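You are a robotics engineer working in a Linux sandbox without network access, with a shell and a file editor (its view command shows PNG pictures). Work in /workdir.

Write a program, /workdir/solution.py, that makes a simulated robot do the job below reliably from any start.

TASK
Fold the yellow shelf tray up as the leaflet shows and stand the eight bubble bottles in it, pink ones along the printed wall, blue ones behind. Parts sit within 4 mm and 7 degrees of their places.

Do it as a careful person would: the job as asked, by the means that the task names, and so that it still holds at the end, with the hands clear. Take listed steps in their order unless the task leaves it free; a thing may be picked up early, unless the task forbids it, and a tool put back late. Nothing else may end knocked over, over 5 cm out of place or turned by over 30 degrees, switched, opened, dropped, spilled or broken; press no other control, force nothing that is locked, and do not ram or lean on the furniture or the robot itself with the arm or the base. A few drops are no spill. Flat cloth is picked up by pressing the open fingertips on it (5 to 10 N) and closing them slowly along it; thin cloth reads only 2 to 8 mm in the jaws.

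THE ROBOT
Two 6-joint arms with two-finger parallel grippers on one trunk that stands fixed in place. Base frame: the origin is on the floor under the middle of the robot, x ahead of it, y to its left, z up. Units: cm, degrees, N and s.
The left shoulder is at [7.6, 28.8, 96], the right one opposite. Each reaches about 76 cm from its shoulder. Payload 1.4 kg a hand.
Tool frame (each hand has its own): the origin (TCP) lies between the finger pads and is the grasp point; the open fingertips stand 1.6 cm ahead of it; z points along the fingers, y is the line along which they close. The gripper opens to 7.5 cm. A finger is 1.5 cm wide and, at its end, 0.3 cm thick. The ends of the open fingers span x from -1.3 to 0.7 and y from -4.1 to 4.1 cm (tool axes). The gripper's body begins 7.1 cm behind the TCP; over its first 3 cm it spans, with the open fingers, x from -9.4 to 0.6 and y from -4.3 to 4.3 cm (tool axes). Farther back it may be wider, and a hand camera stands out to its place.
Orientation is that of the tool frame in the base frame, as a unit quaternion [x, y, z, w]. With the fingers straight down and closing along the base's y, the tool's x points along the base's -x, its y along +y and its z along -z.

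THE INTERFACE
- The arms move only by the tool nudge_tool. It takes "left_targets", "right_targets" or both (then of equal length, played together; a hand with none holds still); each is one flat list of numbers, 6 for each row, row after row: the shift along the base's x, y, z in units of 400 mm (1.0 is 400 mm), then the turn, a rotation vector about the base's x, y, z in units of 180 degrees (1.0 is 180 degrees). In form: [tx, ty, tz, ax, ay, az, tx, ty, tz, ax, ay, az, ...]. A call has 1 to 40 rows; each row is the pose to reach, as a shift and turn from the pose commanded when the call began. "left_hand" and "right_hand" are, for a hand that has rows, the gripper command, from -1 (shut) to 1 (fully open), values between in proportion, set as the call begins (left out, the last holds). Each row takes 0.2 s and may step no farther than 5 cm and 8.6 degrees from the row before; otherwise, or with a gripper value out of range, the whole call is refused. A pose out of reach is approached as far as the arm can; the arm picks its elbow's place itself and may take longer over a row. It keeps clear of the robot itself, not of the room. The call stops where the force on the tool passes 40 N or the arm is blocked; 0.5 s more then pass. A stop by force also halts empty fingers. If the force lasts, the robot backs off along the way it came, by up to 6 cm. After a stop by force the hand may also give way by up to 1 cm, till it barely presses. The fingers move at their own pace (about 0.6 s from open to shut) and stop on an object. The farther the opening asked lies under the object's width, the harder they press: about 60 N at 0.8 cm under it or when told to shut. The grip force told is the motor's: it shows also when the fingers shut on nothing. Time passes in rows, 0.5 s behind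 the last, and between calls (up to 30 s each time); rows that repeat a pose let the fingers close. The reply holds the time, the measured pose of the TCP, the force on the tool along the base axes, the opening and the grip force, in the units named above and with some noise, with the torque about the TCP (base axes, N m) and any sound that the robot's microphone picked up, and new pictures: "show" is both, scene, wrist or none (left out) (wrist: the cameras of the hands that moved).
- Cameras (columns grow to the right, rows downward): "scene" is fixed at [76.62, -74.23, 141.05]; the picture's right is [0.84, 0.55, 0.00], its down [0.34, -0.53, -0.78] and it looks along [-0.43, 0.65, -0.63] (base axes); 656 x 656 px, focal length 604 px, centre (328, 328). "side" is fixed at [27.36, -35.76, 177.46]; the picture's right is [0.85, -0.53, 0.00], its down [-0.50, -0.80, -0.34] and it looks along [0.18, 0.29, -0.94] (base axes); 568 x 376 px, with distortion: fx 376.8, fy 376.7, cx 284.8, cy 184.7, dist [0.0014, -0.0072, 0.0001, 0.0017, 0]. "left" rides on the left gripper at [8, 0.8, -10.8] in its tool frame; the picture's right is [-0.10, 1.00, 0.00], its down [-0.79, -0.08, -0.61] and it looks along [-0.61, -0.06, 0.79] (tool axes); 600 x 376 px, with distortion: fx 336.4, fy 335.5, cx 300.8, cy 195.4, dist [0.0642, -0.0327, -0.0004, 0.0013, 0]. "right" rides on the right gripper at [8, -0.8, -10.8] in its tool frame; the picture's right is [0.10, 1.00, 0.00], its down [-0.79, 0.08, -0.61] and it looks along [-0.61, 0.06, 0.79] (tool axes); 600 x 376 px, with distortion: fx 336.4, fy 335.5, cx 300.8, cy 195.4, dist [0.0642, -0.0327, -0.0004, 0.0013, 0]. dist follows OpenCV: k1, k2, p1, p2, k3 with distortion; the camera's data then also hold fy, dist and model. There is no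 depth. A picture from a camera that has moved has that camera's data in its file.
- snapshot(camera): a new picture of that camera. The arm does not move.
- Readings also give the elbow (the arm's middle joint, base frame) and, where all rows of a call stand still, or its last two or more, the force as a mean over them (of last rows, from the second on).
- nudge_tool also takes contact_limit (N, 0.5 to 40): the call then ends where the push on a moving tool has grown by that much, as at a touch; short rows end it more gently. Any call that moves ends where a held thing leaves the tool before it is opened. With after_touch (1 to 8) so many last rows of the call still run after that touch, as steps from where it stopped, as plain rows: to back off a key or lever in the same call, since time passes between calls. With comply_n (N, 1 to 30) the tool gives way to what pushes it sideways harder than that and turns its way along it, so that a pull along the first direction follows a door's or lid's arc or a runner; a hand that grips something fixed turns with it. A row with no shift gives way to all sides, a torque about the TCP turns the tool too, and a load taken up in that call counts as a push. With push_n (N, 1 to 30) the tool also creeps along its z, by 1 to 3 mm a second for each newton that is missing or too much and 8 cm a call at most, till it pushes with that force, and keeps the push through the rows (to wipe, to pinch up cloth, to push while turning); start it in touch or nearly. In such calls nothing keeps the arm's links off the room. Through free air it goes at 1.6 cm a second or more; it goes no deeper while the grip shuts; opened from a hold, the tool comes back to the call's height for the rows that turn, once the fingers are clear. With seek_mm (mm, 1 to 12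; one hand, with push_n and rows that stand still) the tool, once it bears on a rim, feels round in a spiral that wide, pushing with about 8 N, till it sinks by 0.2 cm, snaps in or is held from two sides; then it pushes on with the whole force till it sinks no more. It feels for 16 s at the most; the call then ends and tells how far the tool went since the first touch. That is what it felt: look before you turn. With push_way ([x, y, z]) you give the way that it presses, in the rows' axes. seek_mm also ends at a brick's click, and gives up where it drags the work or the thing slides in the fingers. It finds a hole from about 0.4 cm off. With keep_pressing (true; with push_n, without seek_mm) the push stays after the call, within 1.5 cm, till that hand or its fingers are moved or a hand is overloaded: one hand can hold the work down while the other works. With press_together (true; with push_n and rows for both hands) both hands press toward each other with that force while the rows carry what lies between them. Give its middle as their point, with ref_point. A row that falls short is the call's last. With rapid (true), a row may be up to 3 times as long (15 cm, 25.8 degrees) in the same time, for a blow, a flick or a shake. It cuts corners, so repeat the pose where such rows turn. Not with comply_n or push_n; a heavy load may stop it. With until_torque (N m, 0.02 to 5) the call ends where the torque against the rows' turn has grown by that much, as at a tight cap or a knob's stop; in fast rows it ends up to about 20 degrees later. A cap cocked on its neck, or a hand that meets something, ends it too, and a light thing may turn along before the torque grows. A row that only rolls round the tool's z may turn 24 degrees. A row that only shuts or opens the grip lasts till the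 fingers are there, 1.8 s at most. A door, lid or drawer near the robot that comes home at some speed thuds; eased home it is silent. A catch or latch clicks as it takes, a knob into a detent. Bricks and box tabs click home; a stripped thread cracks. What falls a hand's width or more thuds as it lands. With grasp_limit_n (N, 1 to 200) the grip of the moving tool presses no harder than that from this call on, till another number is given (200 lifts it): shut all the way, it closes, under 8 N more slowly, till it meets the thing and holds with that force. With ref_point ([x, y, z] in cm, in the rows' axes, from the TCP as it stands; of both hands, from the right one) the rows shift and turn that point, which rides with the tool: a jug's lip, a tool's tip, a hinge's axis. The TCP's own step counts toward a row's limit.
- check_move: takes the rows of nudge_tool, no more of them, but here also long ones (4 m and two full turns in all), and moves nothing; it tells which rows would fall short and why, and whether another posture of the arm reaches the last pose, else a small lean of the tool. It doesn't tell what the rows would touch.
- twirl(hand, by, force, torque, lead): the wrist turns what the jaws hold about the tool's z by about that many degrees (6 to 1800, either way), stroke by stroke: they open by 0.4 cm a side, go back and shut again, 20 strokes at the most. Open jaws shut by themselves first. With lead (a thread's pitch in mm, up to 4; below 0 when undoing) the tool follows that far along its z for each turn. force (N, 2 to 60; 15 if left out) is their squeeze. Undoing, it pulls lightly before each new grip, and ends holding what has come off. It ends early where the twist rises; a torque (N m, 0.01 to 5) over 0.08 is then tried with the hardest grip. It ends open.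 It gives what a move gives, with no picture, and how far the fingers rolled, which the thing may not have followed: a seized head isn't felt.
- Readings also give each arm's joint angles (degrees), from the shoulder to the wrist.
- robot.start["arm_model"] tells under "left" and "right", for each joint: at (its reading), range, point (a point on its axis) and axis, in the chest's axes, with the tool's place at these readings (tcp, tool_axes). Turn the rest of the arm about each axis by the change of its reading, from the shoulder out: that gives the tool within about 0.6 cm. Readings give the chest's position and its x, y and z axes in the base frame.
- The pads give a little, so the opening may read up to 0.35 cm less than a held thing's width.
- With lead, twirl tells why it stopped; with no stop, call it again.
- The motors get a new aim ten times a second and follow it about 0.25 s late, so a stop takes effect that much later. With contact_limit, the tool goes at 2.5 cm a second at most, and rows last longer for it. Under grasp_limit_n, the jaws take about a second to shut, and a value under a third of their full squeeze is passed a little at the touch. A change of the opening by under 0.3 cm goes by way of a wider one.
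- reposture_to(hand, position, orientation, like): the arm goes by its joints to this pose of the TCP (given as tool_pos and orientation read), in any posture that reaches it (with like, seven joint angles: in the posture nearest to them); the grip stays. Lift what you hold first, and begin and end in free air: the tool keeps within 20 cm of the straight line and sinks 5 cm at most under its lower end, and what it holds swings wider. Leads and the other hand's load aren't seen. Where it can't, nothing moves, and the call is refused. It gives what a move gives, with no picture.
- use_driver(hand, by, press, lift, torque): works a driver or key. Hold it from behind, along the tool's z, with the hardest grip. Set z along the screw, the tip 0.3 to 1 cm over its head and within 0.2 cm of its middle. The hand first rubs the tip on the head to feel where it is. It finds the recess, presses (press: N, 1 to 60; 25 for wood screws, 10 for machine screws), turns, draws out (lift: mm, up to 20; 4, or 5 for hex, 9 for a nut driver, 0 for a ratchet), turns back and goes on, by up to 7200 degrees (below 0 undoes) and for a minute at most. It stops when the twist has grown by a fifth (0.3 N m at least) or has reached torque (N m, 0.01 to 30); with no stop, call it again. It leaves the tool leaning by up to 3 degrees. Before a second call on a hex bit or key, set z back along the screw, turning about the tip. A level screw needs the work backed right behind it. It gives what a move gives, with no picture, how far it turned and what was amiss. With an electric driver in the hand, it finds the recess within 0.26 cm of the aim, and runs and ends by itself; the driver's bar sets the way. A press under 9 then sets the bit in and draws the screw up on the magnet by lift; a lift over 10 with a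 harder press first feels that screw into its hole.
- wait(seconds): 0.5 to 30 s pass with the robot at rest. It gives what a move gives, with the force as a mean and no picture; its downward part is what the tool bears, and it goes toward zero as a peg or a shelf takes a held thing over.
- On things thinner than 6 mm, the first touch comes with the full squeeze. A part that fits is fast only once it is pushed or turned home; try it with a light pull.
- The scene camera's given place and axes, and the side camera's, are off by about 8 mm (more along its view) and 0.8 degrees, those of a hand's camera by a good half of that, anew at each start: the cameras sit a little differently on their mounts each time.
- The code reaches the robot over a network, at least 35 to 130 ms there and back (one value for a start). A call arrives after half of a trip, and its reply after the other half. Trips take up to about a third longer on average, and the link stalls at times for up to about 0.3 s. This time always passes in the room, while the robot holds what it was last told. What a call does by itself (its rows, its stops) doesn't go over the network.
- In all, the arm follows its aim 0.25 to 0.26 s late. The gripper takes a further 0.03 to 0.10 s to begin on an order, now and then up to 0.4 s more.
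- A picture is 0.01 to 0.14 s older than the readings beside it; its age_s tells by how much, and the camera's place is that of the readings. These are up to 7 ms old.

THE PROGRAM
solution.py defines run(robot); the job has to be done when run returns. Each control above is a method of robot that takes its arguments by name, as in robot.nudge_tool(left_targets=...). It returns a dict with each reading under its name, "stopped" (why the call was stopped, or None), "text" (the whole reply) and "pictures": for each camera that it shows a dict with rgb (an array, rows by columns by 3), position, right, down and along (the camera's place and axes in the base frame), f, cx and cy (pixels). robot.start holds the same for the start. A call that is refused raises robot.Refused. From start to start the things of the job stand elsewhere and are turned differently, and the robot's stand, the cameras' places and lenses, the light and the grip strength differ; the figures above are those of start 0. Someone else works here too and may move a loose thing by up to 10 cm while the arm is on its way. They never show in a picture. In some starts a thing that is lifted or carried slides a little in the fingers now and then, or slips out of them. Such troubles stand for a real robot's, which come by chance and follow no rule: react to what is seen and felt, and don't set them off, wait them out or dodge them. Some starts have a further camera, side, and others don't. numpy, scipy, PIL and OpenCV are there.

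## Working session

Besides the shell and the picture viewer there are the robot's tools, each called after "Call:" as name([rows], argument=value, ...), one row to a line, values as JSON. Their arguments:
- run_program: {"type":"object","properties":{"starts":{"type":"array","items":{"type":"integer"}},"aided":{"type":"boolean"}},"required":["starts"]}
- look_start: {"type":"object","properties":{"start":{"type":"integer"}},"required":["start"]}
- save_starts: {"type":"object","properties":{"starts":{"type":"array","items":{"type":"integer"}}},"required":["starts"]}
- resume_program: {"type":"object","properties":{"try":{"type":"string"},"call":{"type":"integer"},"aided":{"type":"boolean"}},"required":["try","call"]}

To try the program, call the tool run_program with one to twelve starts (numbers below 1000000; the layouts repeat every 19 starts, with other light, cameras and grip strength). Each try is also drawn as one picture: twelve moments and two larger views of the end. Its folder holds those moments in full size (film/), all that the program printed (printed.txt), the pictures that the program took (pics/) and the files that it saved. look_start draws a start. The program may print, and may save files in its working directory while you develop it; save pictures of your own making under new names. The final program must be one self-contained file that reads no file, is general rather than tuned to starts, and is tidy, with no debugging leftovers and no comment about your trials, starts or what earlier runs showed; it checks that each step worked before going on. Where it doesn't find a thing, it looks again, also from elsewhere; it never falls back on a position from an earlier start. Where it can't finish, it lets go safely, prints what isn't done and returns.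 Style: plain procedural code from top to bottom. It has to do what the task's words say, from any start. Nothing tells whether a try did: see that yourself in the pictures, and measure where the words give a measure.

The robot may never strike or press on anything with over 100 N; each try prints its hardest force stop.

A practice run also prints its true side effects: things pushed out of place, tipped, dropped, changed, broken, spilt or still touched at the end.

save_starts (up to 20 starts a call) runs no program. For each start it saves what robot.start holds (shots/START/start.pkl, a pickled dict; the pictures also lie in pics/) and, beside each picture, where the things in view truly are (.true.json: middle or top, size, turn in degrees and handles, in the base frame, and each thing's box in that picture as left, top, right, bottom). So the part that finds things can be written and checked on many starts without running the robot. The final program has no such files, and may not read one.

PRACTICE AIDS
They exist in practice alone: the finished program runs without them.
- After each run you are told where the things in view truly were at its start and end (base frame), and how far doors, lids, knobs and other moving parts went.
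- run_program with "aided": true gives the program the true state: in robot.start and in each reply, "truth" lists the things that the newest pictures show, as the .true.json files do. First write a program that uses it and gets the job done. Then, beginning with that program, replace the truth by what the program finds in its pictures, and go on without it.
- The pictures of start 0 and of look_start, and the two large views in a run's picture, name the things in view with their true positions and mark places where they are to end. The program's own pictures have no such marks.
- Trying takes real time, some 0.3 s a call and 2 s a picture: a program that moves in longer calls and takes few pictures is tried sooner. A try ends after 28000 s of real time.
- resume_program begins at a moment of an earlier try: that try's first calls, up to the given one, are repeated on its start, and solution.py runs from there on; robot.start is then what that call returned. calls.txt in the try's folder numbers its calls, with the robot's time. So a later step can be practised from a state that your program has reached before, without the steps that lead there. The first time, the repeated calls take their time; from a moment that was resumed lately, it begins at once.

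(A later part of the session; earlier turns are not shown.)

```bash
cd /workdir && ls && wc -l src/*.py dev/*.py | tail -60 && cat mk.sh && cat src/a_arms.py
```

```text
dev
mk.sh
pics
runs
shots
solution.py
src
start0
   235 src/d_fold.py
    49 src/e_ends.py
   295 dev/b_vision_old.py
    45 dev/base.py
    75 dev/cal.py
    38 dev/cal2.py
    34 dev/dry.py
    24 dev/e1.py
     9 dev/e10.py
    20 dev/e11.py
    19 dev/e12.py
    15 dev/e13.py
    36 dev/e14.py
    21 dev/e15.py
    12 dev/e16.py
    26 dev/e17.py
    21 dev/e18.py
    31 dev/e19.py
    12 dev/e2.py
    26 dev/e20.py
    24 dev/e21.py
    27 dev/e22.py
    16 dev/e23.py
    29 dev/e24.py
     5 dev/e25.py
    26 dev/e26.py
    24 dev/e27.py
     9 dev/e28.py
     9 dev/e29.py
    12 dev/e3.py
    11 dev/e30.py
     7 dev/e31.py
     5 dev/e32.py
     4 dev/e33.py
    18 dev/e34.py
    32 dev/e4.py
    37 dev/e5.py
    47 dev/e6.py
    38 dev/e7.py
    45 dev/e8.py
    22 dev/e9.py
    57 dev/fing.py
    16 dev/geo.py
    42 dev/kin.py
    13 dev/lay.py
    14 dev/mont.py
     3 dev/off.py
    25 dev/r1.py
     3 dev/rect.py
    16 dev/rectall.py
    18 dev/t.py
     9 dev/t1.py
    25 dev/t2.py
     6 dev/t3.py
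    10 dev/t4.py
    11 dev/t_search.py
    21 dev/tv.py
   156 dev/x_common.py
    56 dev/x_dev.py
  2708 total
#!/bin/bash
# mk.sh experiment [checkpoint]
cat src/*.py dev/x_dev.py > solution.py
if [ -n "$2" ]; then python3 -c "
import base64,zlib,sys; print('STATE='+repr(base64.b64encode(zlib.compress(open('$2','rb').read())).decode()))" >> solution.py; fi
cat $1 >> solution.py
"""Fold a roll-end shelf tray and stand eight bottles in it.

Units are cm, degrees and N. The tray's frame has its origin on the table under the middle
of its floor, x toward the back wall, y toward the left end and z up.
"""
import re

import cv2
import numpy as np
from scipy import ndimage
from scipy.optimize import least_squares
from scipy.spatial.transform import Rotation

HANDS = ("left", "right")
SIDE = {"left": 1, "right": -1}
OTHER = {"left": "right", "right": "left"}
JOINTS = [0, 1, 3, 4, 5, 6]
TABLE_Z = 74.0
UP = np.array([0.0, 0.0, 1.0])
DOWN = np.diag([-1.0, 1.0, -1.0])
TIP = np.array([0.6, 0.0, 1.6])
SERVO_GAIN = np.array([400.0, 420, 420, 13, 12, 10])
FLEX_SHARE = np.array([0.3, 0.3, 0.3, 0.13, 0.13, 0.13])

S = {}


class Trouble(Exception):
    """A step that could not be done."""


class Halted(Trouble):
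    """A move that the robot cut short."""


# ---------------------------------------------------------------- geometry

def unit(v):
    v = np.asarray(v, float)
    return v / np.linalg.norm(v, axis=-1, keepdims=True)


def turn(axis, degrees):
    x, y, z = axis
    k = np.array([[0, -z, y], [z, 0, -x], [-y, x, 0]], float)
    a = np.radians(degrees)
    return np.eye(3) + np.sin(a) * k + (1 - np.cos(a)) * k @ k


def rot_x(degrees):
    return turn((1, 0, 0), degrees)


def rot_y(degrees):
    return turn((0, 1, 0), degrees)


def rot_z(degrees):
    return turn((0, 0, 1), degrees)


def rotvec(matrix):
    return Rotation.from_matrix(matrix).as_rotvec()


def from_rotvec(vector):
    return cv2.Rodrigues(np.asarray(vector, float))[0]


def pose(position, rotation=np.eye(3)):
    out = np.eye(4)
    out[:3, :3] = rotation
    out[:3, 3] = position
    return out


def inverse(frame):
    return pose(-frame[:3, :3].T @ frame[:3, 3], frame[:3, :3].T)


def apply(frame, points):
    return np.asarray(points, float) @ frame[:3, :3].T + frame[:3, 3]


def blend(a, b, t):
    swing = from_rotvec(t * rotvec(b[:3, :3] @ a[:3, :3].T))
    return pose(a[:3, 3] + t * (b[:3, 3] - a[:3, 3]), swing @ a[:3, :3])


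def apart(a, b):
    """Distance and angle between two poses."""
    angle = np.degrees(np.linalg.norm(rotvec(b[:3, :3] @ a[:3, :3].T)))
    return np.linalg.norm(b[:3, 3] - a[:3, 3]), angle


# ---------------------------------------------------------------- arms

def load_arms(start):
    chest = np.array(start["chest position"], float)
    for hand in HANDS:
        model = start["arm_model"][hand]
        axes = Rotation.from_matrix(np.array(model["tool_axes"]).T).as_matrix()
        S[hand] = {
            "at": np.array(model["at"])[JOINTS],
            "range": np.array(model["range"])[JOINTS],
            "points": np.array(model["point"])[JOINTS] + chest,
            "axes": unit(np.array(model["axis"])[JOINTS]),
            "home": pose(np.array(model["tcp"]) + chest, axes),
            "offsets": np.zeros(7),
            "trim": np.eye(4),
            "bias": np.zeros(6),
            "command": reading(hand, start),
            "joints": np.array(start[hand + "_joint angles"])[JOINTS],
        }


def reading(hand, reply):
    axes = Rotation.from_quat(reply[hand + "_orientation"]).as_matrix()
    return pose(reply[hand + "_tool_pos"], axes)


def forward(hand, joints):
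    """The tool's pose, with each joint's place and axis."""
    arm = S[hand]
    frame, points, axes = np.eye(4), [], []
    for point, axis, angle in zip(arm["points"], arm["axes"], joints - arm["at"]):
        points.append(apply(frame, point))
        axes.append(frame[:3, :3] @ axis)
        swing = turn(axis, angle)
        frame = frame @ pose(point - swing @ point, swing)
    return frame @ arm["home"], np.array(points), np.array(axes)


def true_joints(hand, joints, offsets=None):
    """Joint angles with their zero errors and the wrist's sag under the hand's weight."""
    offsets = S[hand]["offsets"] if offsets is None else offsets
    out = joints + offsets[:6]
    out[3] += offsets[6] * np.sin(np.radians(180 - joints[1:4].sum()))
    return out


def solve(hand, goal, joints=None):
    """Joint readings that put the tool at goal, and how far they miss it."""
    arm = S[hand]
    if joints is None:
        dx, dy = goal[:2, 3] - arm["points"][0, :2]
        joints = np.array([np.degrees(np.arctan2(dy, dx)) * arm["axes"][0, 2], 30, 70, 50, 90, 0])
    for _ in range(30):
        tool, points, axes = forward(hand, true_joints(hand, joints))
        error = np.r_[goal[:3, 3] - tool[:3, 3], 20 * rotvec(goal[:3, :3] @ tool[:3, :3].T)]
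        if np.linalg.norm(error) < 0.01:
            break
        jacobian = np.vstack([np.cross(axes, tool[:3, 3] - points).T, 20 * axes.T])
        step = np.degrees(np.linalg.solve(jacobian.T @ jacobian + np.eye(6), jacobian.T @ error))
        step *= min(1.0, 25 / np.abs(step).max())
        joints = np.clip(joints + step, *arm["range"].T)
    return joints, np.linalg.norm(error)


def room(hand, goal):
    """Degrees that the tightest joint has to spare at goal; negative out of reach."""
    joints, miss = solve(hand, goal)
    if miss > 0.05:
        return -miss
    low, high = S[hand]["range"].T
    return min((joints - low - [0, 0, 14, 0, 0, 0]).min(), (high - joints).min())


def corrected(hand, read, joints, offsets=None, bias=0.0):
    """Where the tool truly is when the motors tell the pose read."""
    true = forward(hand, true_joints(hand, joints - FLEX_SHARE * bias, offsets))[0]
    return true @ inverse(forward(hand, joints)[0]) @ read


def tool(hand):
    joints = np.array(S["reply"][hand + "_joint angles"])[JOINTS]
    return S[hand]["trim"] @ corrected(hand, reading(hand, S["reply"]), joints, bias=S[hand]["bias"])


def aim(hand):
    """Where the tool was last told to be."""
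    return S[hand]["trim"] @ forward(hand, true_joints(hand, S[hand]["joints"]))[0]


def joints_now(hand):
    """The joint angles, refined on the finer reading of the tool's pose."""
    joints = np.array(S["reply"][hand + "_joint angles"])[JOINTS]
    return solve(hand, inverse(S[hand]["trim"]) @ tool(hand), joints)[0]


def bias_for(hand, goal, force, point=TIP):
    """The joint offsets with which the soft joints exert a force (base axes) at a point of the tool."""
    joints = solve(hand, inverse(S[hand]["trim"]) @ goal, S[hand]["joints"])[0]
    frame, points, axes = forward(hand, true_joints(hand, joints))
    torques = np.cross(axes, apply(frame, point) - points) @ force / 100
    return np.degrees(torques / SERVO_GAIN) / (1 - FLEX_SHARE)


def line(start, goal, step=3.0, swing=6.5):
    distance, angle = apart(start, goal)
    count = max(1, int(np.ceil(distance / step)), int(np.ceil(angle / swing)))
    return [blend(start, goal, (i + 1) / count) for i in range(count)]


def through(hand, goals, step=3.0, swing=6.5):
    path = [aim(hand)]
    for goal in goals:
        path += line(path[-1], goal, step, swing)
    return path[1:]


def play(paths, grips=None, hold=0, biases=None, **options):
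    """Run the hands through their lists of poses, while their biases fade to the new ones."""
    count, commands = 0, {}
    for hand, path in paths.items():
        arm, commands[hand] = S[hand], []
        joints, bias = arm["joints"], (biases or {}).get(hand, np.zeros(6))
        steps = max(len(path), int(np.abs(bias - arm["bias"]).max() / 2) + 1)
        for i in range(steps):
            goal = path[(i + 1) * len(path) // steps - 1] if (i + 1) * len(path) >= steps else aim(hand)
            joints, miss = solve(hand, inverse(arm["trim"]) @ goal, joints)
            if miss > 0.3:
                raise Trouble(f"the {hand} arm cannot reach {goal[:3, 3].round(1)}")
            now = arm["bias"] + (bias - arm["bias"]) * (i + 1) / steps
            commands[hand].append((forward(hand, joints + now)[0], joints, now))
        count = max(count, steps + hold)
    for hand, gap in (grips or {}).items():
        options[hand + "_hand"] = float(np.clip(gap / 3.75 - 1, -1, 1))
    for first in range(0, count, 40):
        rows = {hand: (rows + rows[-1:] * count)[first:min(count, first + 40)] for hand, rows in commands.items()}
        for hand in rows:
            base = S[hand]["command"]
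            options[hand + "_targets"] = [
                float(value) for row, _, _ in rows[hand]
                for value in np.r_[(row[:3, 3] - base[:3, 3]) / 40,
                                   rotvec(row[:3, :3] @ base[:3, :3].T) / np.pi]]
        reply = S["reply"] = S["robot"].nudge_tool(**options)
        short = re.search(r"out of reach.*?row (\d+)", reply["text"])
        for hand in rows:
            arm = S[hand]
            arm["command"], arm["joints"], arm["bias"] = rows[hand][int(short[1]) - 1 if short else -1]
        if reply["stopped"]:
            for hand in HANDS:
                if hand in rows or f"({hand} hand)" in reply["stopped"]:
                    S[hand]["bias"] = np.zeros(6)
                    S[hand]["command"], S[hand]["joints"] = reading(hand, reply), joints_now(hand)
        if reply["stopped"] or short:
            raise Halted(reply["stopped"] or "a pose was out of reach")


def go(hand, *goals, step=3.0, swing=6.5, gap=None, bias=None, **options):
    grips = None if gap is None else {hand: gap}
    biases = None if bias is None else {hand: bias}
    play({hand: through(hand, goals, step, swing)}, grips, biases=biases, **options)
```

```bash
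cd /workdir && cat src/b_vision.py
```

```text
# ---------------------------------------------------------------- cameras

def camera_pose(picture):
    axes = np.column_stack([picture["right"], picture["down"], picture["along"]])
    return pose(picture["position"], Rotation.from_matrix(axes).as_matrix())


def project(picture, points):
    """Pixels of points given in the camera's frame."""
    depth = np.maximum(points[..., 2], 0.5)
    x, y = np.clip(points[..., 0] / depth, -9, 9), np.clip(points[..., 1] / depth, -9, 9)
    k1, k2, p1, p2, k3 = picture.get("dist", np.zeros(5))
    r = np.minimum(x * x + y * y, 1.4)
    gain = 1 + r * (k1 + r * (k2 + r * k3))
    u = picture["f"] * (x * gain + 2 * p1 * x * y + p2 * (r + 2 * x * x)) + picture["cx"]
    v = picture.get("fy", picture["f"]) * (y * gain + p1 * (r + 2 * y * y) + 2 * p2 * x * y)
    return np.stack([u, v + picture["cy"]], -1)


def sample(image, pixels, outside=np.nan):
    return ndimage.map_coordinates(image, [pixels[..., 1], pixels[..., 0]], order=1, cval=outside)


def make_view(picture):
    rgb = picture["rgb"].astype(np.float32)
    red, green, blue = rgb[..., 0], rgb[..., 1], rgb[..., 2]
    view = dict(picture, light=rgb.max(2), pose=camera_pose(picture))
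    around = cv2.morphologyEx(cv2.GaussianBlur(view["light"], (0, 0), 0.8), cv2.MORPH_CLOSE, np.ones((7, 7)))
    view["yellow"] = cv2.GaussianBlur(0.8 * np.minimum(red, 1.25 * green) - blue, (0, 0), 0.6) / (around + 10)
    view["card"] = (view["yellow"] > 0.27) & (green > 0.55 * red) & (green < 1.05 * red)
    return view


def hand_view(hand, reply):
    view = make_view(reply["pictures"][hand])
    view.update(hand=hand, read=reading(hand, reply), gap=reply[hand + "_finger_gap"],
                joints=np.array(reply[hand + "_joint angles"])[JOINTS], bias=S[hand]["bias"],
                hands=[(tool(each), reply[each + "_finger_gap"]) for each in HANDS])
    return view


def snap(camera):
    if camera not in HANDS:
        return make_view(S["robot"].snapshot(camera=camera)["pictures"][camera])
    S["reply"] = S["robot"].nudge_tool(**{camera + "_targets": [0.0] * 6}, show="wrist")
    return hand_view(camera, S["reply"])


def hand_camera(view, offsets=None):
    hand = view["hand"]
    return corrected(hand, view["read"], view["joints"], offsets, view["bias"]) @ S[hand]["mount"]


FINGER = np.array([(0.7, 0, 1.7), (-0.8, 0, 1.7), (0.7, 0.4, 1.7), (0.7, 2.5, -5.1), (0.7, 0, -7.1), (0.7, 2.5, -7.1),
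                   (-7, 0, -5.3), (-7, 2, -7.1)])
PALM = np.array([(x, y, z) for x in (-9.4, 0.7) for y in (-4.5, 4.5) for z in (-7.1, -12)])
STALK = np.array([(x, y, z) for x in (0, 10) for y in (-2.3, 2.3) for z in (-9, -14)])


def mask_hands(view):
    """The pixels that the robot's own hands cover."""
    mask, to_camera = np.zeros(view["light"].shape, np.uint8), inverse(hand_camera(view))
    for hand, (frame, gap) in zip(HANDS, view["hands"]):
        parts = [(FINGER + [0, gap / 2, 0]) * [1, side, 1] for side in (1, -1)]
        for part in parts + ([] if hand == view["hand"] else [PALM, STALK]):
            points = apply(to_camera @ frame, part)
            if points[:, 2].max() > 3:
                cv2.fillConvexPoly(mask, cv2.convexHull(project(view, points).astype(np.int32)), 1)
    return cv2.dilate(mask, np.ones((13, 13))).astype(np.float32)


def edge_normals(view, points, tangents, outward):
    """Pixels of edge points given in the camera's frame, with the edges' outward normals."""
    pixels = project(view, points)
    along = project(view, points + 0.02 * tangents) - pixels
    normals = unit(along[:, ::-1] * [1, -1] + 1e-9)
    side = ((project(view, points + 0.02 * outward) - pixels) * normals).sum(1)
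    return pixels, normals * np.where(side < 0, -1, 1)[:, None]


def find_steps(image, pixels, normals, reach):
    """The steepest fall of the image along each normal: its offset, and its height."""
    offsets = np.arange(-reach - 2, reach + 2.01, 0.5)
    profile = sample(image, pixels[:, None] + offsets[:, None] * normals[:, None])
    fall = np.nan_to_num(profile[:, :-4] - profile[:, 4:])
    best = np.clip((fall * (1 - 0.3 * np.abs(offsets[2:-2]) / (reach + 1))).argmax(1), 1, fall.shape[1] - 2)
    before, peak, after = (fall[np.arange(len(best)), best + i] for i in (-1, 0, 1))
    fine = np.clip(0.5 * (before - after) / np.minimum(before - 2 * peak + after, -1e-6), -1, 1)
    offset = offsets[best + 2] + 0.5 * fine
    return offset, np.where(np.abs(offset) <= reach, peak, 0)


FINGER_EDGES = (
    ((0.6, 0.33, 1.3), (0.61, 0.76, -1.12), np.linspace(0.1, 0.85, 8), (0, 1, 0)),
    ((0.61, 0.76, -1.12), (0.63, 2.4, -5.11), np.linspace(0.1, 0.7, 6), (0, 1, 0)),
    ((0.6, 0.0, 1.6), (0.6, 0.2, 1.6), np.linspace(0.4, 0.8, 4), (0.6, 0, 0.8)),
    ((-1.01, 0.0, 1.2), (-4.32, 0.18, -2.5), np.linspace(0.1, 0.9, 6), (0, -1, 0)),
)


def fit_mount(views):
    """The hand camera's pose in the tool's frame, from the outline of the open fingers."""
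    nominal = inverse(views[0]["read"]) @ views[0]["pose"]
    points, tangents, outward = [], [], []
    for a, b, shares, normal in FINGER_EDGES:
        a, b = np.array(a), np.array(b)
        for mirror in ([1, 1, 1], [1, -1, 1]):
            points += list((a + shares[:, None] * (b - a) + [0, views[0]["gap"] / 2, 0]) * mirror)
            tangents += [(b - a) * mirror] * len(shares)
            outward += [np.array(normal) * mirror] * len(shares)
    points, tangents, outward = np.array(points), np.array(tangents), np.array(outward)
    dark = -np.minimum(np.max([view["light"] for view in views], 0), 140)

    def mount(x):
        return pose(nominal[:3, 3] + x[:3], from_rotvec(x[3:]) @ nominal[:3, :3])

    x = np.zeros(6)
    for reach in (30, 18, 10, 5, 3):
        to_camera = inverse(mount(x))
        axes = to_camera[:3, :3].T
        pixels, normals = edge_normals(views[0], apply(to_camera, points), tangents @ axes, outward @ axes)
        offset, height = find_steps(dark, pixels, normals, reach)
        found = pixels + offset[:, None] * normals

        def misfit(x):
            error = ((project(views[0], apply(inverse(mount(x)), points)) - found) * normals).sum(1)
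            return np.r_[error[height > 20], x[:3] / 2, x[3:] / (0.002 if reach > 5 else 0.015)]

        x = least_squares(misfit, x, loss="cauchy", f_scale=reach / 4).x
    return mount(x), (np.abs(offset[height > 20]) < 1).sum()


# ---------------------------------------------------------------- the tray's shape

CARD = 0.3
WALL_HINGE, WALL_EDGE = 5.44, 10.35
EAR_HINGE, EAR_EDGE = 10.2, 15.24
END_HINGE, TOP_HINGE, INNER_HINGE, INNER_EDGE = 10.52, 15.43, 16.11, 20.82


def make_panels():
    """Each panel's parent, hinge point, hinge axis and outline on the flat blank."""
    panels = {"floor": (None, None, None, np.array([(1, 1), (-1, 1), (-1, -1), (1, -1)]) * (WALL_HINGE, END_HINGE))}
    for sx in (1, -1):
        outline = [(WALL_HINGE, -10.3), (WALL_EDGE, -10.3), (WALL_EDGE, 10.3), (WALL_HINGE, 10.3)]
        panels["wall", sx] = ("floor", (sx * WALL_HINGE, 0), (0, -sx, 0), np.array(outline) * (sx, 1))
        for sy in (1, -1):
            outline = [(5.65, EAR_HINGE), (10.15, EAR_HINGE), (9.98, 12.73), (8.55, EAR_EDGE), (6.0, EAR_EDGE), (5.65, 14.9)]
            panels["ear", sx, sy] = (("wall", sx), (0, sy * EAR_HINGE), (sy, 0, 0), np.array(outline) * (sx, sy))
    for sy in (1, -1):
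        parent = "floor"
        for name, near, far, near_width, far_width in (
                ("outer", END_HINGE, TOP_HINGE, 5.45, 5.45), ("top", TOP_HINGE, INNER_HINGE, 5.2, 5.2),
                ("inner", INNER_HINGE, INNER_EDGE, 5.18, 4.89)):
            outline = [(-near_width, near), (near_width, near), (far_width, far), (-far_width, far)]
            panels[name, sy] = (parent, (0, sy * near), (sy, 0, 0), np.array(outline) * (1, sy))
            parent = (name, sy)
    return panels


def make_edge_points(panels):
    """Points along all panel edges and slot rims: panel, place, tangent, outward way, kind."""
    outlines = [(name, panel[3], False) for name, panel in panels.items()]
    slot = np.array([(1.72, 9.65), (3.99, 9.65), (3.99, 10.1), (1.72, 10.1)])
    outlines += [("floor", slot * (sx, sy), True) for sx in (1, -1) for sy in (1, -1)]
    rows = []
    for name, outline, is_slot in outlines:
        for a, b in zip(outline, np.roll(outline, -1, 0)):
            tangent = unit(b - a)
            normal = np.array([tangent[1], -tangent[0]])
            normal *= np.sign(normal @ (a - outline.mean(0))) * (-1 if is_slot else 1)
            creased = (a[1] == b[1] and abs(a[1]) not in (EAR_EDGE, INNER_EDGE)) or abs(a[0]) == abs(b[0]) == WALL_HINGE
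            kind = SLOT if is_slot else CREASE if creased else CUT
            count = int(np.linalg.norm(b - a) / 0.5 + 0.5)
            for share in (np.arange(count) + 1) / (count + 1):
                point = a + share * (b - a)
                on_tab = name[0] == "inner" and abs(point[1]) > INNER_EDGE - 0.01 and 1.6 < abs(point[0]) < 4.1
                if not on_tab:
                    rows.append([list(panels).index(name), *point, CARD / 2, *tangent, 0, *normal, 0, kind])
    rows = np.array(rows)
    return rows[:, 0].astype(int), rows[:, 1:4], rows[:, 4:7], rows[:, 7:10], rows[:, 10]


CUT, CREASE, SLOT = range(3)
PANELS = make_panels()
FOLDS = list(PANELS)[1:]
EDGE_PANEL, EDGE_POINT, EDGE_TANGENT, EDGE_OUTWARD, EDGE_KIND = make_edge_points(PANELS)


def panel_frames(angles):
    """For each panel, the map from the flat blank to the tray folded by these angles."""
    frames = {"floor": np.eye(4)}
    for name in FOLDS:
        parent, point, axis, _ = PANELS[name]
        point, swing = np.array([*point, CARD / 2]), turn(axis, angles[name])
        frames[name] = frames[parent] @ pose(point - swing @ point, swing)
    return frames


def outlines(angles):
    frames = panel_frames(angles)
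    return [apply(frames[name], np.c_[panel[3], np.full(len(panel[3]), CARD / 2)]) for name, panel in PANELS.items()]


def borne_by(names):
    """Which edge points move when one of these creases folds."""
    moving = set(names)
    for name in FOLDS:
        if PANELS[name][0] in moving:
            moving.add(name)
    return np.array([name in moving for name in PANELS])[EDGE_PANEL]


def tray_frame(place):
    return pose((place[0], place[1], TABLE_Z), rot_z(place[2]))


def panel_maps(to_camera, angles):
    return to_camera @ np.array(list(panel_frames(angles).values()))


def carry(maps, vectors, shift=1):
    return np.einsum("nij,nj->ni", maps[:, :3, :3], vectors) + shift * maps[:, :3, 3]


def card_depth(maps, points):
    """Depth of the nearest panel on the camera's ray through each point."""
    nearest = np.full(len(points), np.inf)
    for frame, (_, _, _, outline) in zip(maps, PANELS.values()):
        eye, rays = inverse(frame)[:3, 3], points @ frame[:3, :3]
        share = (CARD / 2 - eye[2]) / (rays[:, 2] + 1e-9)
        hits = (eye[:2] + share[:, None] * rays[:, :2])[:, None] - outline
        sides = np.roll(outline, -1, 0) - outline
        turns = hits[..., 0] * sides[:, 1] - hits[..., 1] * sides[:, 0]
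        inside = ((turns > 0).all(1) | (turns < 0).all(1)) & (share > 0)
        nearest = np.where(inside, np.minimum(nearest, share * points[:, 2]), nearest)
    return nearest


def match_edges(view, to_camera, angles, reach, chosen=slice(None)):
    """Pair the rims of the panels' faces with the picture's; also tells how many should show."""
    maps = panel_maps(to_camera, angles)
    panel, kind, flat = EDGE_PANEL[chosen], EDGE_KIND[chosen], EDGE_POINT[chosen]
    facing = -(unit(carry(maps[panel], flat)) * maps[panel, :3, 2]).sum(1)
    flat = flat + np.sign(facing)[:, None] * UP * CARD / 2
    points, outward = carry(maps[panel], flat), carry(maps[panel], EDGE_OUTWARD[chosen], 0)
    pixels, normals = edge_normals(view, points, carry(maps[panel], EDGE_TANGENT[chosen], 0), outward)
    pixel = points[:, 2] / view["f"]
    beyond = card_depth(maps, points + np.c_[normals, np.zeros(len(normals))] * (0.2 + 3 * pixel[:, None]))
    cut_shows = -(unit(points) * outward).sum(1) * CARD > 1.5 * pixel
    expected = (np.isinf(beyond) | ((kind == CUT) & cut_shows) | ((kind == SLOT) & (reach <= 10)))
    expected &= (card_depth(maps, points) > points[:, 2] - 0.5) & (points[:, 2] > 3) & (np.abs(facing) > 0.1)
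    expected &= (facing > 0) | (panel != list(PANELS).index(("wall", -1)))
    offset, height = find_steps(view["yellow"], pixels, normals, reach)
    found = pixels + offset[:, None] * normals
    expected &= sample(view["covered"], pixels, 1) < 0.5
    good = expected & (height > 0.08) & (sample(view["covered"], found, 1) < 0.5)
    good &= sample(view["yellow"], found - 2 * normals, 0) > 0.3
    return (panel[good], flat[good], found[good], normals[good]), expected.sum()


def edge_misfit(view, to_camera, angles, matches):
    panel, flat, found, normals = matches
    return ((project(view, carry(panel_maps(to_camera, angles)[panel], flat)) - found) * normals).sum(1)


def top_view(view, camera, z, xs, ys):
    """The card mask as seen on a level plane: 1 card, -1 something else, 0 unseen or dark."""
    grid = np.stack([*np.meshgrid(xs, ys), np.full((len(ys), len(xs)), z)], -1)
    points = apply(inverse(camera), grid)
    image = np.where(view["card"], 1.0, np.where(view["light"] > 70, -1.0, 0.0))
    return (sample(image, project(view, points), 0) * (points[..., 2] > 3)).astype(np.float32)


def search_blank(views, cameras):
    """Rough place of the flat blank, and the share of it that the views show."""
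    cell, half = 0.5, 48
    xs, ys = np.arange(-10, 100, cell), np.arange(-65, 65, cell)
    votes = np.clip(sum(top_view(v, c, TABLE_Z, xs, ys) for v, c in zip(views, cameras)), -0.5, 1)
    shapes, best = outlines(dict.fromkeys(FOLDS, 0.0)), (-np.inf, None)
    for yaw in np.arange(-90, 90, 1.5):
        stencil = np.zeros((2 * half + 1,) * 2, np.float32)
        for shape in shapes:
            cv2.fillPoly(stencil, [np.round(((shape @ rot_z(yaw).T)[:, :2] / cell + half) * 16).astype(np.int32)], 1, shift=4)
        rim = cv2.dilate(stencil, np.ones((7, 7))) - stencil
        scores = cv2.matchTemplate(votes, stencil - 0.7 * rim, cv2.TM_CCORR) / stencil.sum()
        _, score, _, (column, row) = cv2.minMaxLoc(scores)
        if score > best[0]:
            best = (score, np.array([xs[column + half], ys[row + half], yaw]))
    return best[1], best[0]


def shifted(camera, x, about):
    """The camera turned by x[3:] about a point and moved by x[:3]."""
    swing = from_rotvec(x[3:6])
    return pose(about - swing @ about + x[:3], swing) @ camera


def fit_camera(view, camera, place, angles, reaches):
    """Correct a camera's pose on the tray as it is believed to lie; also gives the matches."""
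    tray, x = tray_frame(place), np.zeros(6)
    for reach in reaches:
        matches = match_edges(view, inverse(shifted(camera, x, tray[:3, 3])) @ tray, angles, reach)[0]

        def misfit(x):
            to_camera = inverse(shifted(camera, x, tray[:3, 3])) @ tray
            return np.r_[edge_misfit(view, to_camera, angles, matches), x[:3] * reach / 8, x[3:] * reach * 4]

        x = least_squares(misfit, x, loss="cauchy", f_scale=reach / 4).x
    return shifted(camera, x, tray[:3, 3]), matches


def calibrate(sightings):
    """Fit both arms' joint errors and the blank's place to views of the flat blank."""
    flat = dict.fromkeys(FOLDS, 0.0)
    spread = np.array([1.0, 2, 2, 2, 2, 2, 0.6])
    usual = np.array([0, 0, 0, 0, 0, 0, 1.0])

    def misfit(x):
        offsets = dict(zip(HANDS, x[3:].reshape(2, 7)))
        out = [(offsets[hand] - usual) / spread for hand in HANDS]
        for view, in_tray in sightings:
            seen = tray_frame(x) @ in_tray
            model = hand_camera(view, offsets[view["hand"]])
            point = apply(inverse(in_tray), np.zeros(3))
            out += [(apply(model, point) - apply(seen, point)) / 0.12,
                    np.degrees(rotvec(model[:3, :3] @ seen[:3, :3].T)) / 0.3]
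        return np.concatenate(out)

    fit = least_squares(misfit, np.r_[S["place"], S["left"]["offsets"], S["right"]["offsets"]], loss="soft_l1", f_scale=2)
    S["place"], S["angles"] = fit.x[:3], flat
    S["left"]["offsets"], S["right"]["offsets"] = fit.x[3:].reshape(2, 7)
    return np.sqrt(np.mean(fit.fun[14:] ** 2))



def fit_tray(views, cameras, reaches, chosen=slice(None)):
    """Refine the tray's place and folds; gives the cameras as corrected and the share of edges that agree."""
    prior = np.r_[S["place"], [S["angles"][name] for name in FOLDS], np.zeros(6 * len(views))]
    slack = [2.0 if S["angles"][name] else 0.0 for name in FOLDS]
    spread = np.r_[3, 3, 10, slack, [0.2, 0.2, 0.3, 0.02, 0.02, 0.01] * len(views)]

    def unpack(x):
        tray, nudges = tray_frame(x), x[3 + len(FOLDS):].reshape(-1, 6)
        moved = [shifted(camera, nudge, tray[:3, 3]) for camera, nudge in zip(cameras, nudges)]
        return moved, [inverse(camera) @ tray for camera in moved], dict(zip(FOLDS, x[3:]))

    def errors(x):
        _, frames, angles = unpack(x)
        return np.concatenate([edge_misfit(view, frame, angles, match)
                               for view, frame, (match, _) in zip(views, frames, matches)])

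    def misfit(z):
        error = errors(prior + z * spread) / scale
        return np.r_[0.5 * np.sign(error) * np.sqrt(np.log1p(error ** 2)), z]

    z = np.zeros(len(prior))
    for reach in reaches:
        _, frames, angles = unpack(prior + z * spread)
        matches = [match_edges(view, frame, angles, reach, chosen) for view, frame in zip(views, frames)]
        scale = max(0.7, reach / 4)
        z = least_squares(misfit, z, max_nfev=6).x
    x = prior + z * spread
    moved, _, S["angles"] = unpack(x)
    S["place"] = x[:3]
    return moved, (np.abs(errors(x)) < 1.5).sum() / max(40, sum(count for _, count in matches))


def scan_fold(views, cameras, name, span):
    """The angle of one crease that the pictures bear out best, and the share of its edges that agree."""
    chosen, best = borne_by([name]), (-np.inf, None, 0)
    for angle in np.arange(*span, 2.5):
        angles, found, expected = {**S["angles"], name: angle}, 0, 0
        for view, camera in zip(views, cameras):
            frame = inverse(camera) @ tray_frame(S["place"])
            matches, count = match_edges(view, frame, angles, 7, chosen)
            found += np.exp(-edge_misfit(view, frame, angles, matches) ** 2 / 30).sum()
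            expected += count
        if found - 0.4 * expected > best[0]:
            best = (found - 0.4 * expected, angle, found / max(expected, 6))
    return best[1:]


def track(views, spans=None):
    """Update the tray's place and folds; the creases named in spans may stand anywhere in their span."""
    spans = spans or {}
    cameras = [hand_camera(view) for view in views]
    for view in views:
        view["covered"] = mask_hands(view)
    cameras, _ = fit_tray(views, cameras, (24, 14, 8, 4), ~borne_by(spans))
    for name, span in spans.items():
        S["angles"][name] = scan_fold(views, cameras, name, span)[0] + 0.01
    return fit_tray(views, [hand_camera(view) for view in views], (14, 8, 4, 3))[1]


def look(*hands, spans=None):
    return track([snap(hand) for hand in hands], spans)
```

```bash
cd /workdir && cat src/c_moves.py src/d_fold.py src/e_ends.py
```

```text
# ---------------------------------------------------------------- moves in the tray's frame

def tray():
    return tray_frame(S["place"])


def lean(heading, tilt, side=0.0, roll=0.0):
    """Fingers down, then tipped sideways and toward a heading."""
    return rot_z(heading) @ rot_y(-tilt) @ rot_x(side) @ DOWN @ rot_z(roll)


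def at(place, axes, point=TIP):
    """The tool's pose that brings one of its points to a place of the tray's frame."""
    return tray() @ pose(np.array(place, float) - axes @ point, axes)


def where(hand, point=TIP):
    return apply(inverse(tray()) @ tool(hand), point)


def jaw_gap(hand):
    return S["reply"][hand + "_finger_gap"]


def jaw_force(hand):
    return S["reply"][hand + "_grasp_force"]


def wait(seconds):
    S["reply"] = S["robot"].wait(seconds=seconds)


def push(hand, place, axes, point=TIP, force=(0, 0, 0), hold=1, step=0.4, **options):
    """Move a point of the tool to a place, leaning on it with a force."""
    goal = at(place, axes, point)
    bias = bias_for(hand, goal, tray()[:3, :3] @ np.array(force, float), point)
    go(hand, goal, bias=bias, hold=hold, step=step, **options)


def press(hand, axes, point, force, **options):
    """Lean with a force on whatever a point of the tool touches."""
    push(hand, where(hand, point), axes, point, force, **options)


def rise(hand, height, **options):
    go(hand, pose(height * UP) @ aim(hand), **options)


def rest_pose(hand):
    return pose((27, 36 * SIDE[hand], 97), lean(0, 15))


def travel(hand, goal, level=9.0, **options):
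    """Go to a pose by way of a level above the table."""
    start = aim(hand)
    stops = [pose(max(0.0, TABLE_Z + level - end[2, 3]) * UP) @ end for end in (start, goal)]
    go(hand, *stops, goal, step=4.0, swing=8.0, **options)


def hold_floor(hand, place, axes, force=(0, 0, -16)):
    travel(hand, at((*place, 1.4), axes), gap=0, grasp_limit_n=200)
    push(hand, (*place, CARD), axes, force=(0, 0, -9))
    press(hand, axes, TIP, force)


# ---------------------------------------------------------------- long walls

WALL_HEIGHT = WALL_EDGE - WALL_HINGE


def on_wall(sx, y, angle, height=WALL_HEIGHT):
    angle = np.radians(angle)
    return np.array([sx * (WALL_HINGE + height * np.cos(angle)), y, CARD / 2 + height * np.sin(angle)])


def astride(hand, sx, roll):
    """Jaws across a long wall, leaning to the hand's own side and rolled outward."""
    return rot_y(roll * sx) @ lean(-90 * SIDE[hand], 35)


def fingertip(hand, sx, gap):
    """The tip of the finger on the side sx of a hand astride a long wall."""
    return TIP + [0, sx * SIDE[hand] * gap / 2, 0]


def touch_wall_edge(hand, sx, y, roll):
    axes, outer = astride(hand, sx, roll), fingertip(hand, sx, 7.2)
    travel(hand, at((sx * 11, y, 0.8), axes, outer), level=2.5, gap=7.2, hold=1, grasp_limit_n=200)
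    push(hand, (sx * 11, y, -0.1), axes, outer, (0, 0, -3))
    for force in (5, 7):
        push(hand, where(hand, outer) - [sx * 0.7, 0, 0], axes, outer, (-sx * force, 0, -2))
        note('touch', hand, tip=outer)
        if sx * where(hand, outer)[0] < WALL_EDGE + 0.25:
            break


def prise_wall(hand, sx, y):
    """One finger pins the floor while the other lifts the wall's edge, to give the crease a first set."""
    touch_wall_edge(hand, sx, y, 5)
    inner, force = fingertip(hand, -sx, 7.2), (-sx * 10, 0, -19)
    push(hand, [*where(hand, inner)[:2], 0.2], astride(hand, sx, 2), inner, (-sx * 7, 0, -13), swing=1)
    asked, reached = jaw_gap(hand), 0
    for roll in (1, 0, -3, -6, -8, -10, -12, -15, -18, -21):
        if jaw_force(hand) < 11.5 + roll / 8 and jaw_gap(hand) > 5.4:
            asked -= 0.32
        inner = fingertip(hand, -sx, jaw_gap(hand))
        press(hand, astride(hand, sx, roll), inner, force, swing=1.2, gap=asked, hold=1 if roll > -6 else 6)
        note(roll, hand)
        if roll < -1 and jaw_force(hand) < 2:
            break
        reached = -roll
    else:
        wait(5)
        press(hand, astride(hand, sx, -12), inner, (-sx * 5, 0, -15), swing=2)
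    press(hand, astride(hand, sx, -5), inner, (0, 0, -5), swing=3, gap=7.5)
    rise(hand, 1, hold=1)
    note('rest', hand, True)
    return reached


def sweep_wall(hand, sx, y):
    """Carry the edge of a wall that stands clear of the table up its arc."""
    touch_wall_edge(hand, sx, y, 10)
    outer, angle = fingertip(hand, sx, 7.2), 20
    for _ in range(16):
        place = [on_wall(sx, y, min(angle + 20, 85))[0], y, min(on_wall(sx, y, angle + 14)[2] - 1.7, 2.3)]
        axes = astride(hand, sx, min(10, (90 - angle) / 4))
        push(hand, place, axes, outer, (-sx * min(8, 11 - angle / 12), 0, 1.5 - angle / 25), step=0.3, hold=3)
        reach = sx * where(hand, outer)[0] - WALL_HINGE - 1.5 * sx * axes[0, 2] - 0.1
        angle = max(angle + 3, np.degrees(np.arccos(np.clip(reach / WALL_HEIGHT, -1, 1))))
        note(round(angle), hand)
        if angle > 72:
            break
    wait(3)
    push(hand, on_wall(sx, y, 90, 2.2) - [sx * 1.6, 0, 0], astride(hand, sx, 0), force=(-sx * 2, 0, -1))
    note('back', hand)


def pinch_wall(hand, sx, y, angle=90):
    push(hand, on_wall(sx, y, angle, 2.0), astride(hand, sx, 90 - angle), force=(0, 0, -2), step=0.3,
         gap=0, grasp_limit_n=70, hold=6)
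    note('pinch', hand, tip=TIP)


def wall_in_hand(hand, sx):
    """Take the tray's place from the wall in the jaws; gives the wall's angle."""
    held = inverse(tray()) @ tool(hand)
    normal, point = held[:3, 1] * np.sign(held[0, 1]), apply(held, TIP)
    yaw = np.degrees(np.arctan2(normal[1], normal[0]))
    foot = point + rot_z(yaw) @ [(point[2] - CARD / 2) * normal[2] / np.hypot(*normal[:2]), 0, 0]
    middle = foot - rot_z(yaw) @ [sx * WALL_HINGE, foot[1], 0]
    S["place"] = np.array([*apply(tray(), middle)[:2], S["place"][2] + yaw])
    return 90 + sx * np.degrees(np.arcsin(normal[2]))


def about_hinge(sx, degrees):
    """The motion that folds a long wall further by some degrees."""
    point, swing = np.array([sx * WALL_HINGE, 0, CARD / 2]), rot_y(-sx * degrees)
    return tray() @ pose(point - swing @ point, swing) @ inverse(tray())


def bear(hand, goal, force, **options):
    """Go to a pose while leaning with a force given in the tray's axes."""
    go(hand, goal, bias=bias_for(hand, goal, tray()[:3, :3] @ np.array(force, float)), **options)


def overbend_wall(hand, sx, place=None):
    angle = wall_in_hand(hand, sx)
    grasp = inverse(tray()) @ about_hinge(sx, 90 - angle) @ tool(hand)
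    print('in hand', angle, S["place"], apply(grasp, TIP), truth().get('T'))
    bear(hand, tray() @ grasp, (0, 0, -4))
    travel(OTHER[hand], at((0, -12 * SIDE[hand], 14), lean(0, 15, 25 * SIDE[hand])))
    if place is not None:
        S["place"] = np.array(place, float)
        bear(hand, tray() @ grasp, (0, 0, -3), step=1.2, swing=3)
    for angle in (105, 120, 130, 138):
        bear(hand, about_hinge(sx, angle - 90) @ tray() @ grasp, (0, 0, -7), step=0.4, swing=3)
        note(angle, hand)
    wait(8)
    bear(hand, about_hinge(sx, -8) @ tray() @ grasp, (0, 0, -2), step=0.6, swing=5, hold=1)
    go(hand, aim(hand), gap=3, hold=2)
    rise(hand, 6)
    note('bent', hand, True)


def raise_wall(hand, sx, place=None):
    holder, y = OTHER[hand], 5.5 * SIDE[hand]
    hold_floor(holder, (0, 0), lean(0, 7 + 8 * sx, 25 * SIDE[hand]), (4 * sx, 0, -15))
    travel(hand, at((sx * 8, y, 6), astride(hand, sx, 5)), level=18 if where(hand)[2] > 15 else 8)
    rest = 0
    for _ in range(8):
        look()
        rest = max(rest, 0.6 * (rest + 1.35 * prise_wall(hand, sx, y)) - 4)
        if rest > 16:
            break
    look()
    sweep_wall(hand, sx, y)
    pinch_wall(hand, sx, y)
    overbend_wall(hand, sx, place)
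    S["angles"]["wall", sx] = 82
    look()


# ---------------------------------------------------------------- holding the tray by a long wall

def take_wall(hand, sx, y=None):
    y = 4.0 * SIDE[hand] if y is None else y
    angle = S["angles"]["wall", sx]
    axes = astride(hand, sx, 90 - angle)
    travel(hand, at(on_wall(sx, y, angle, 6.5), axes), gap=4.5, grasp_limit_n=200)
    push(hand, on_wall(sx, y, angle, 2.0), axes, step=1.0)
    pinch_wall(hand, sx, y, angle)
    S["angles"]["wall", sx] = wall_in_hand(hand, sx)
    S["holder"] = (hand, sx)
    note_grasp()


def note_grasp():
    """Remember how the holding hand sits on its wall, as if that stood upright."""
    hand, sx = S["holder"]
    S["grasp"] = inverse(tray()) @ about_hinge(sx, 90 - S["angles"]["wall", sx]) @ tool(hand)


def holding_pose():
    sx = S["holder"][1]
    return about_hinge(sx, S["angles"]["wall", sx] - 90) @ tray() @ S["grasp"]


def set_tray(angle, force=8):
    """Press the tray on the table at its place, with the wall in the hand at an angle."""
    hand, sx = S["holder"]
    S["angles"]["wall", sx] = angle
    bear(hand, holding_pose(), (0, 0, -force), step=1.2, swing=3, hold=1)


def feel_tray():
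    """Let the tray's place follow the hand that holds it."""
    now, meant = tool(S["holder"][0]), holding_pose()
    yaw = np.degrees(rotvec(now[:3, :3] @ meant[:3, :3].T)[2])
    middle = apply(now, TIP) + rot_z(yaw) @ (tray()[:3, 3] - apply(meant, TIP))
    S["place"] = np.array([*middle[:2], S["place"][2] + yaw])


def drop_wall():
    feel_tray()
    set_tray(82, force=1)
    hand, _ = S.pop("holder")
    go(hand, aim(hand), gap=3.5, hold=2)
    rise(hand, 7)


def stand_by(hand):
    travel(hand, at((-3, 13 * SIDE[hand], 14), lean(0, 2, -12 * SIDE[hand])), hold=1)


def inspect(hand, spans=None):
    """Look at the tray from above the hand's own end."""
    stand_by(hand)
    if "holder" in S:
        feel_tray()
    share = look(hand, spans=spans)
    if "holder" in S:
        note_grasp()
    return share


# ---------------------------------------------------------------- ears

def on_ear(sx, sy, angle):
    """Where the fingertip stands to hold an ear at an angle, and the way it pushes."""
    frame = panel_frames({**S["angles"], ("ear", sx, sy): angle})["ear", sx, sy]
    way = unit(frame[:3, 2] * [1, 1, 0])
    touch = apply(frame, (sx * (WALL_HINGE + 4.0), sy * (EAR_HINGE + 3.2), 0))
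    middle = touch - way * (1.4 * abs(way[0]) + 0.8 * abs(way[1]))
    return np.array([middle[0], middle[1] - sy * 0.4, touch[2] - 2.4]), way


def fold_ear(hand, sx, goal=145):
    sy, axes, point = SIDE[hand], lean(0, 15 + 5 * sx, -15 * SIDE[hand]), np.array([0.05, 0, 1.6])
    angles = np.arange(-30, 181, 5)
    places = np.array([on_ear(sx, sy, angle)[0] for angle in angles])
    travel(hand, at(places[0], axes, point), level=9, gap=0, grasp_limit_n=200)
    go(hand, *[at(place, axes, point) for place in places[2:26:2]], step=1.0)
    target = 100
    for _ in range(9):
        feel_tray()
        angle = angles[np.linalg.norm(places[:, :2] - where(hand, point)[:2], axis=1).argmin()]
        note(angle, hand, tip=point)
        if angle >= goal:
            break
        target = min(target + 18, goal + 50, angle + 50)
        place, way = on_ear(sx, sy, min(target, goal + 5))
        push(hand, place, axes, point, way * (2 + max(0, target - goal) / 12), step=0.5)
    wait(7)
    note('held', hand)
    go(hand, *[at(on_ear(sx, sy, angle)[0], axes, point) for angle in (120, 100, 70)], step=0.8, hold=1)
    rise(hand, 6)
    note('rest', hand, True)


# ---------------------------------------------------------------- end walls

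def tipped(sy, degrees, lift):
    """The holding hand's pose with the tray tipped about its end sy."""
    held, swing = inverse(tray()) @ holding_pose(), rot_x(-sy * degrees)
    point = apply(held, TIP)
    height = lift + (swing @ (point - [0, sy * END_HINGE, 0]))[2]
    return at((point[0], point[1] - sy * degrees / 25, height), swing @ held[:3, :3])


def crease_end(sy, angles=(20, 35, 50, 60)):
    """Tip the tray so that the table bends the end flap up."""
    hand = S["holder"][0]
    go(hand, tipped(sy, 0, 1.0))
    for angle in angles:
        go(hand, tipped(sy, angle, 0.8), step=1.5, swing=5, hold=1)
        scene(hand); note(angle, hand)
    wait(7)
    note('held', hand)
    go(hand, *[tipped(sy, angle, 1.0) for angle in (45, 30, 15, 0)], step=1.5, swing=5, hold=1)
    set_tray(S["angles"]["wall", -1])
    note('rest', hand, True)


def on_flap(sy, outer, curl, reach=3.0):
    """Where the leading fingertip stands on the inner wall while the end is folded by these angles."""
    frame = panel_frames({**S["angles"], ("outer", sy): outer, ("top", sy): curl, ("inner", sy): curl})["inner", sy]
    return apply(frame, (0, sy * (INNER_HINGE + reach), -0.15)), frame[:3, 2]


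def roll_end(hand):
    sy = SIDE[hand]
    set_tray(89, force=10)
    axes = lean(0, 10, -15 * sy)
    travel(hand, at((0, sy * 21.5, 2.0), axes), level=8, gap=0, grasp_limit_n=200)
    for outer, curl, gap, side, force in ((40, 6, 0, 15, 2), (55, 12, 0, 15, 2), (72, 20, 1.5, 20, 3), (84, 30, 3, 20, 3), (86, 38, 4.5, 20, 4),
                                          (86, 46, 4.5, 20, 5), (88, 54, 4.3, 20, 6), (88, 62, 3.8, 15, 6), (90, 70, 3.0, 8, 4), (90, 78, 2.0, 0, 3)):
        feel_tray()
        place, way = on_flap(sy, outer, curl)
        point = np.array([0.3, -sy * gap / 2, 1.6])
        push(hand, place, lean(0, 10, -side * sy), point, force * way, step=0.5, gap=gap, hold=2, show='wrist')
        note(f'{outer},{curl}', hand) if curl > 60 else 0
    checkpoint('pre')
    for gap, z, force in ((1.6, 1.6, 3), (1.25, 1.2, 4), (0.93, 1.0, 6), (0.6, 1.0, 10), (0.95, 1.0, 10)):
        push(hand, (0.3, sy * (10.65 - gap / 2), z), lean(0, 10), force=(0, -sy * 2, -force), gap=gap, hold=6, show='wrist')
        note(gap, hand, True, tip=TIP)
    go(hand, aim(hand), gap=2.5, hold=3); rise(hand, 6); note('off', hand, True)
```

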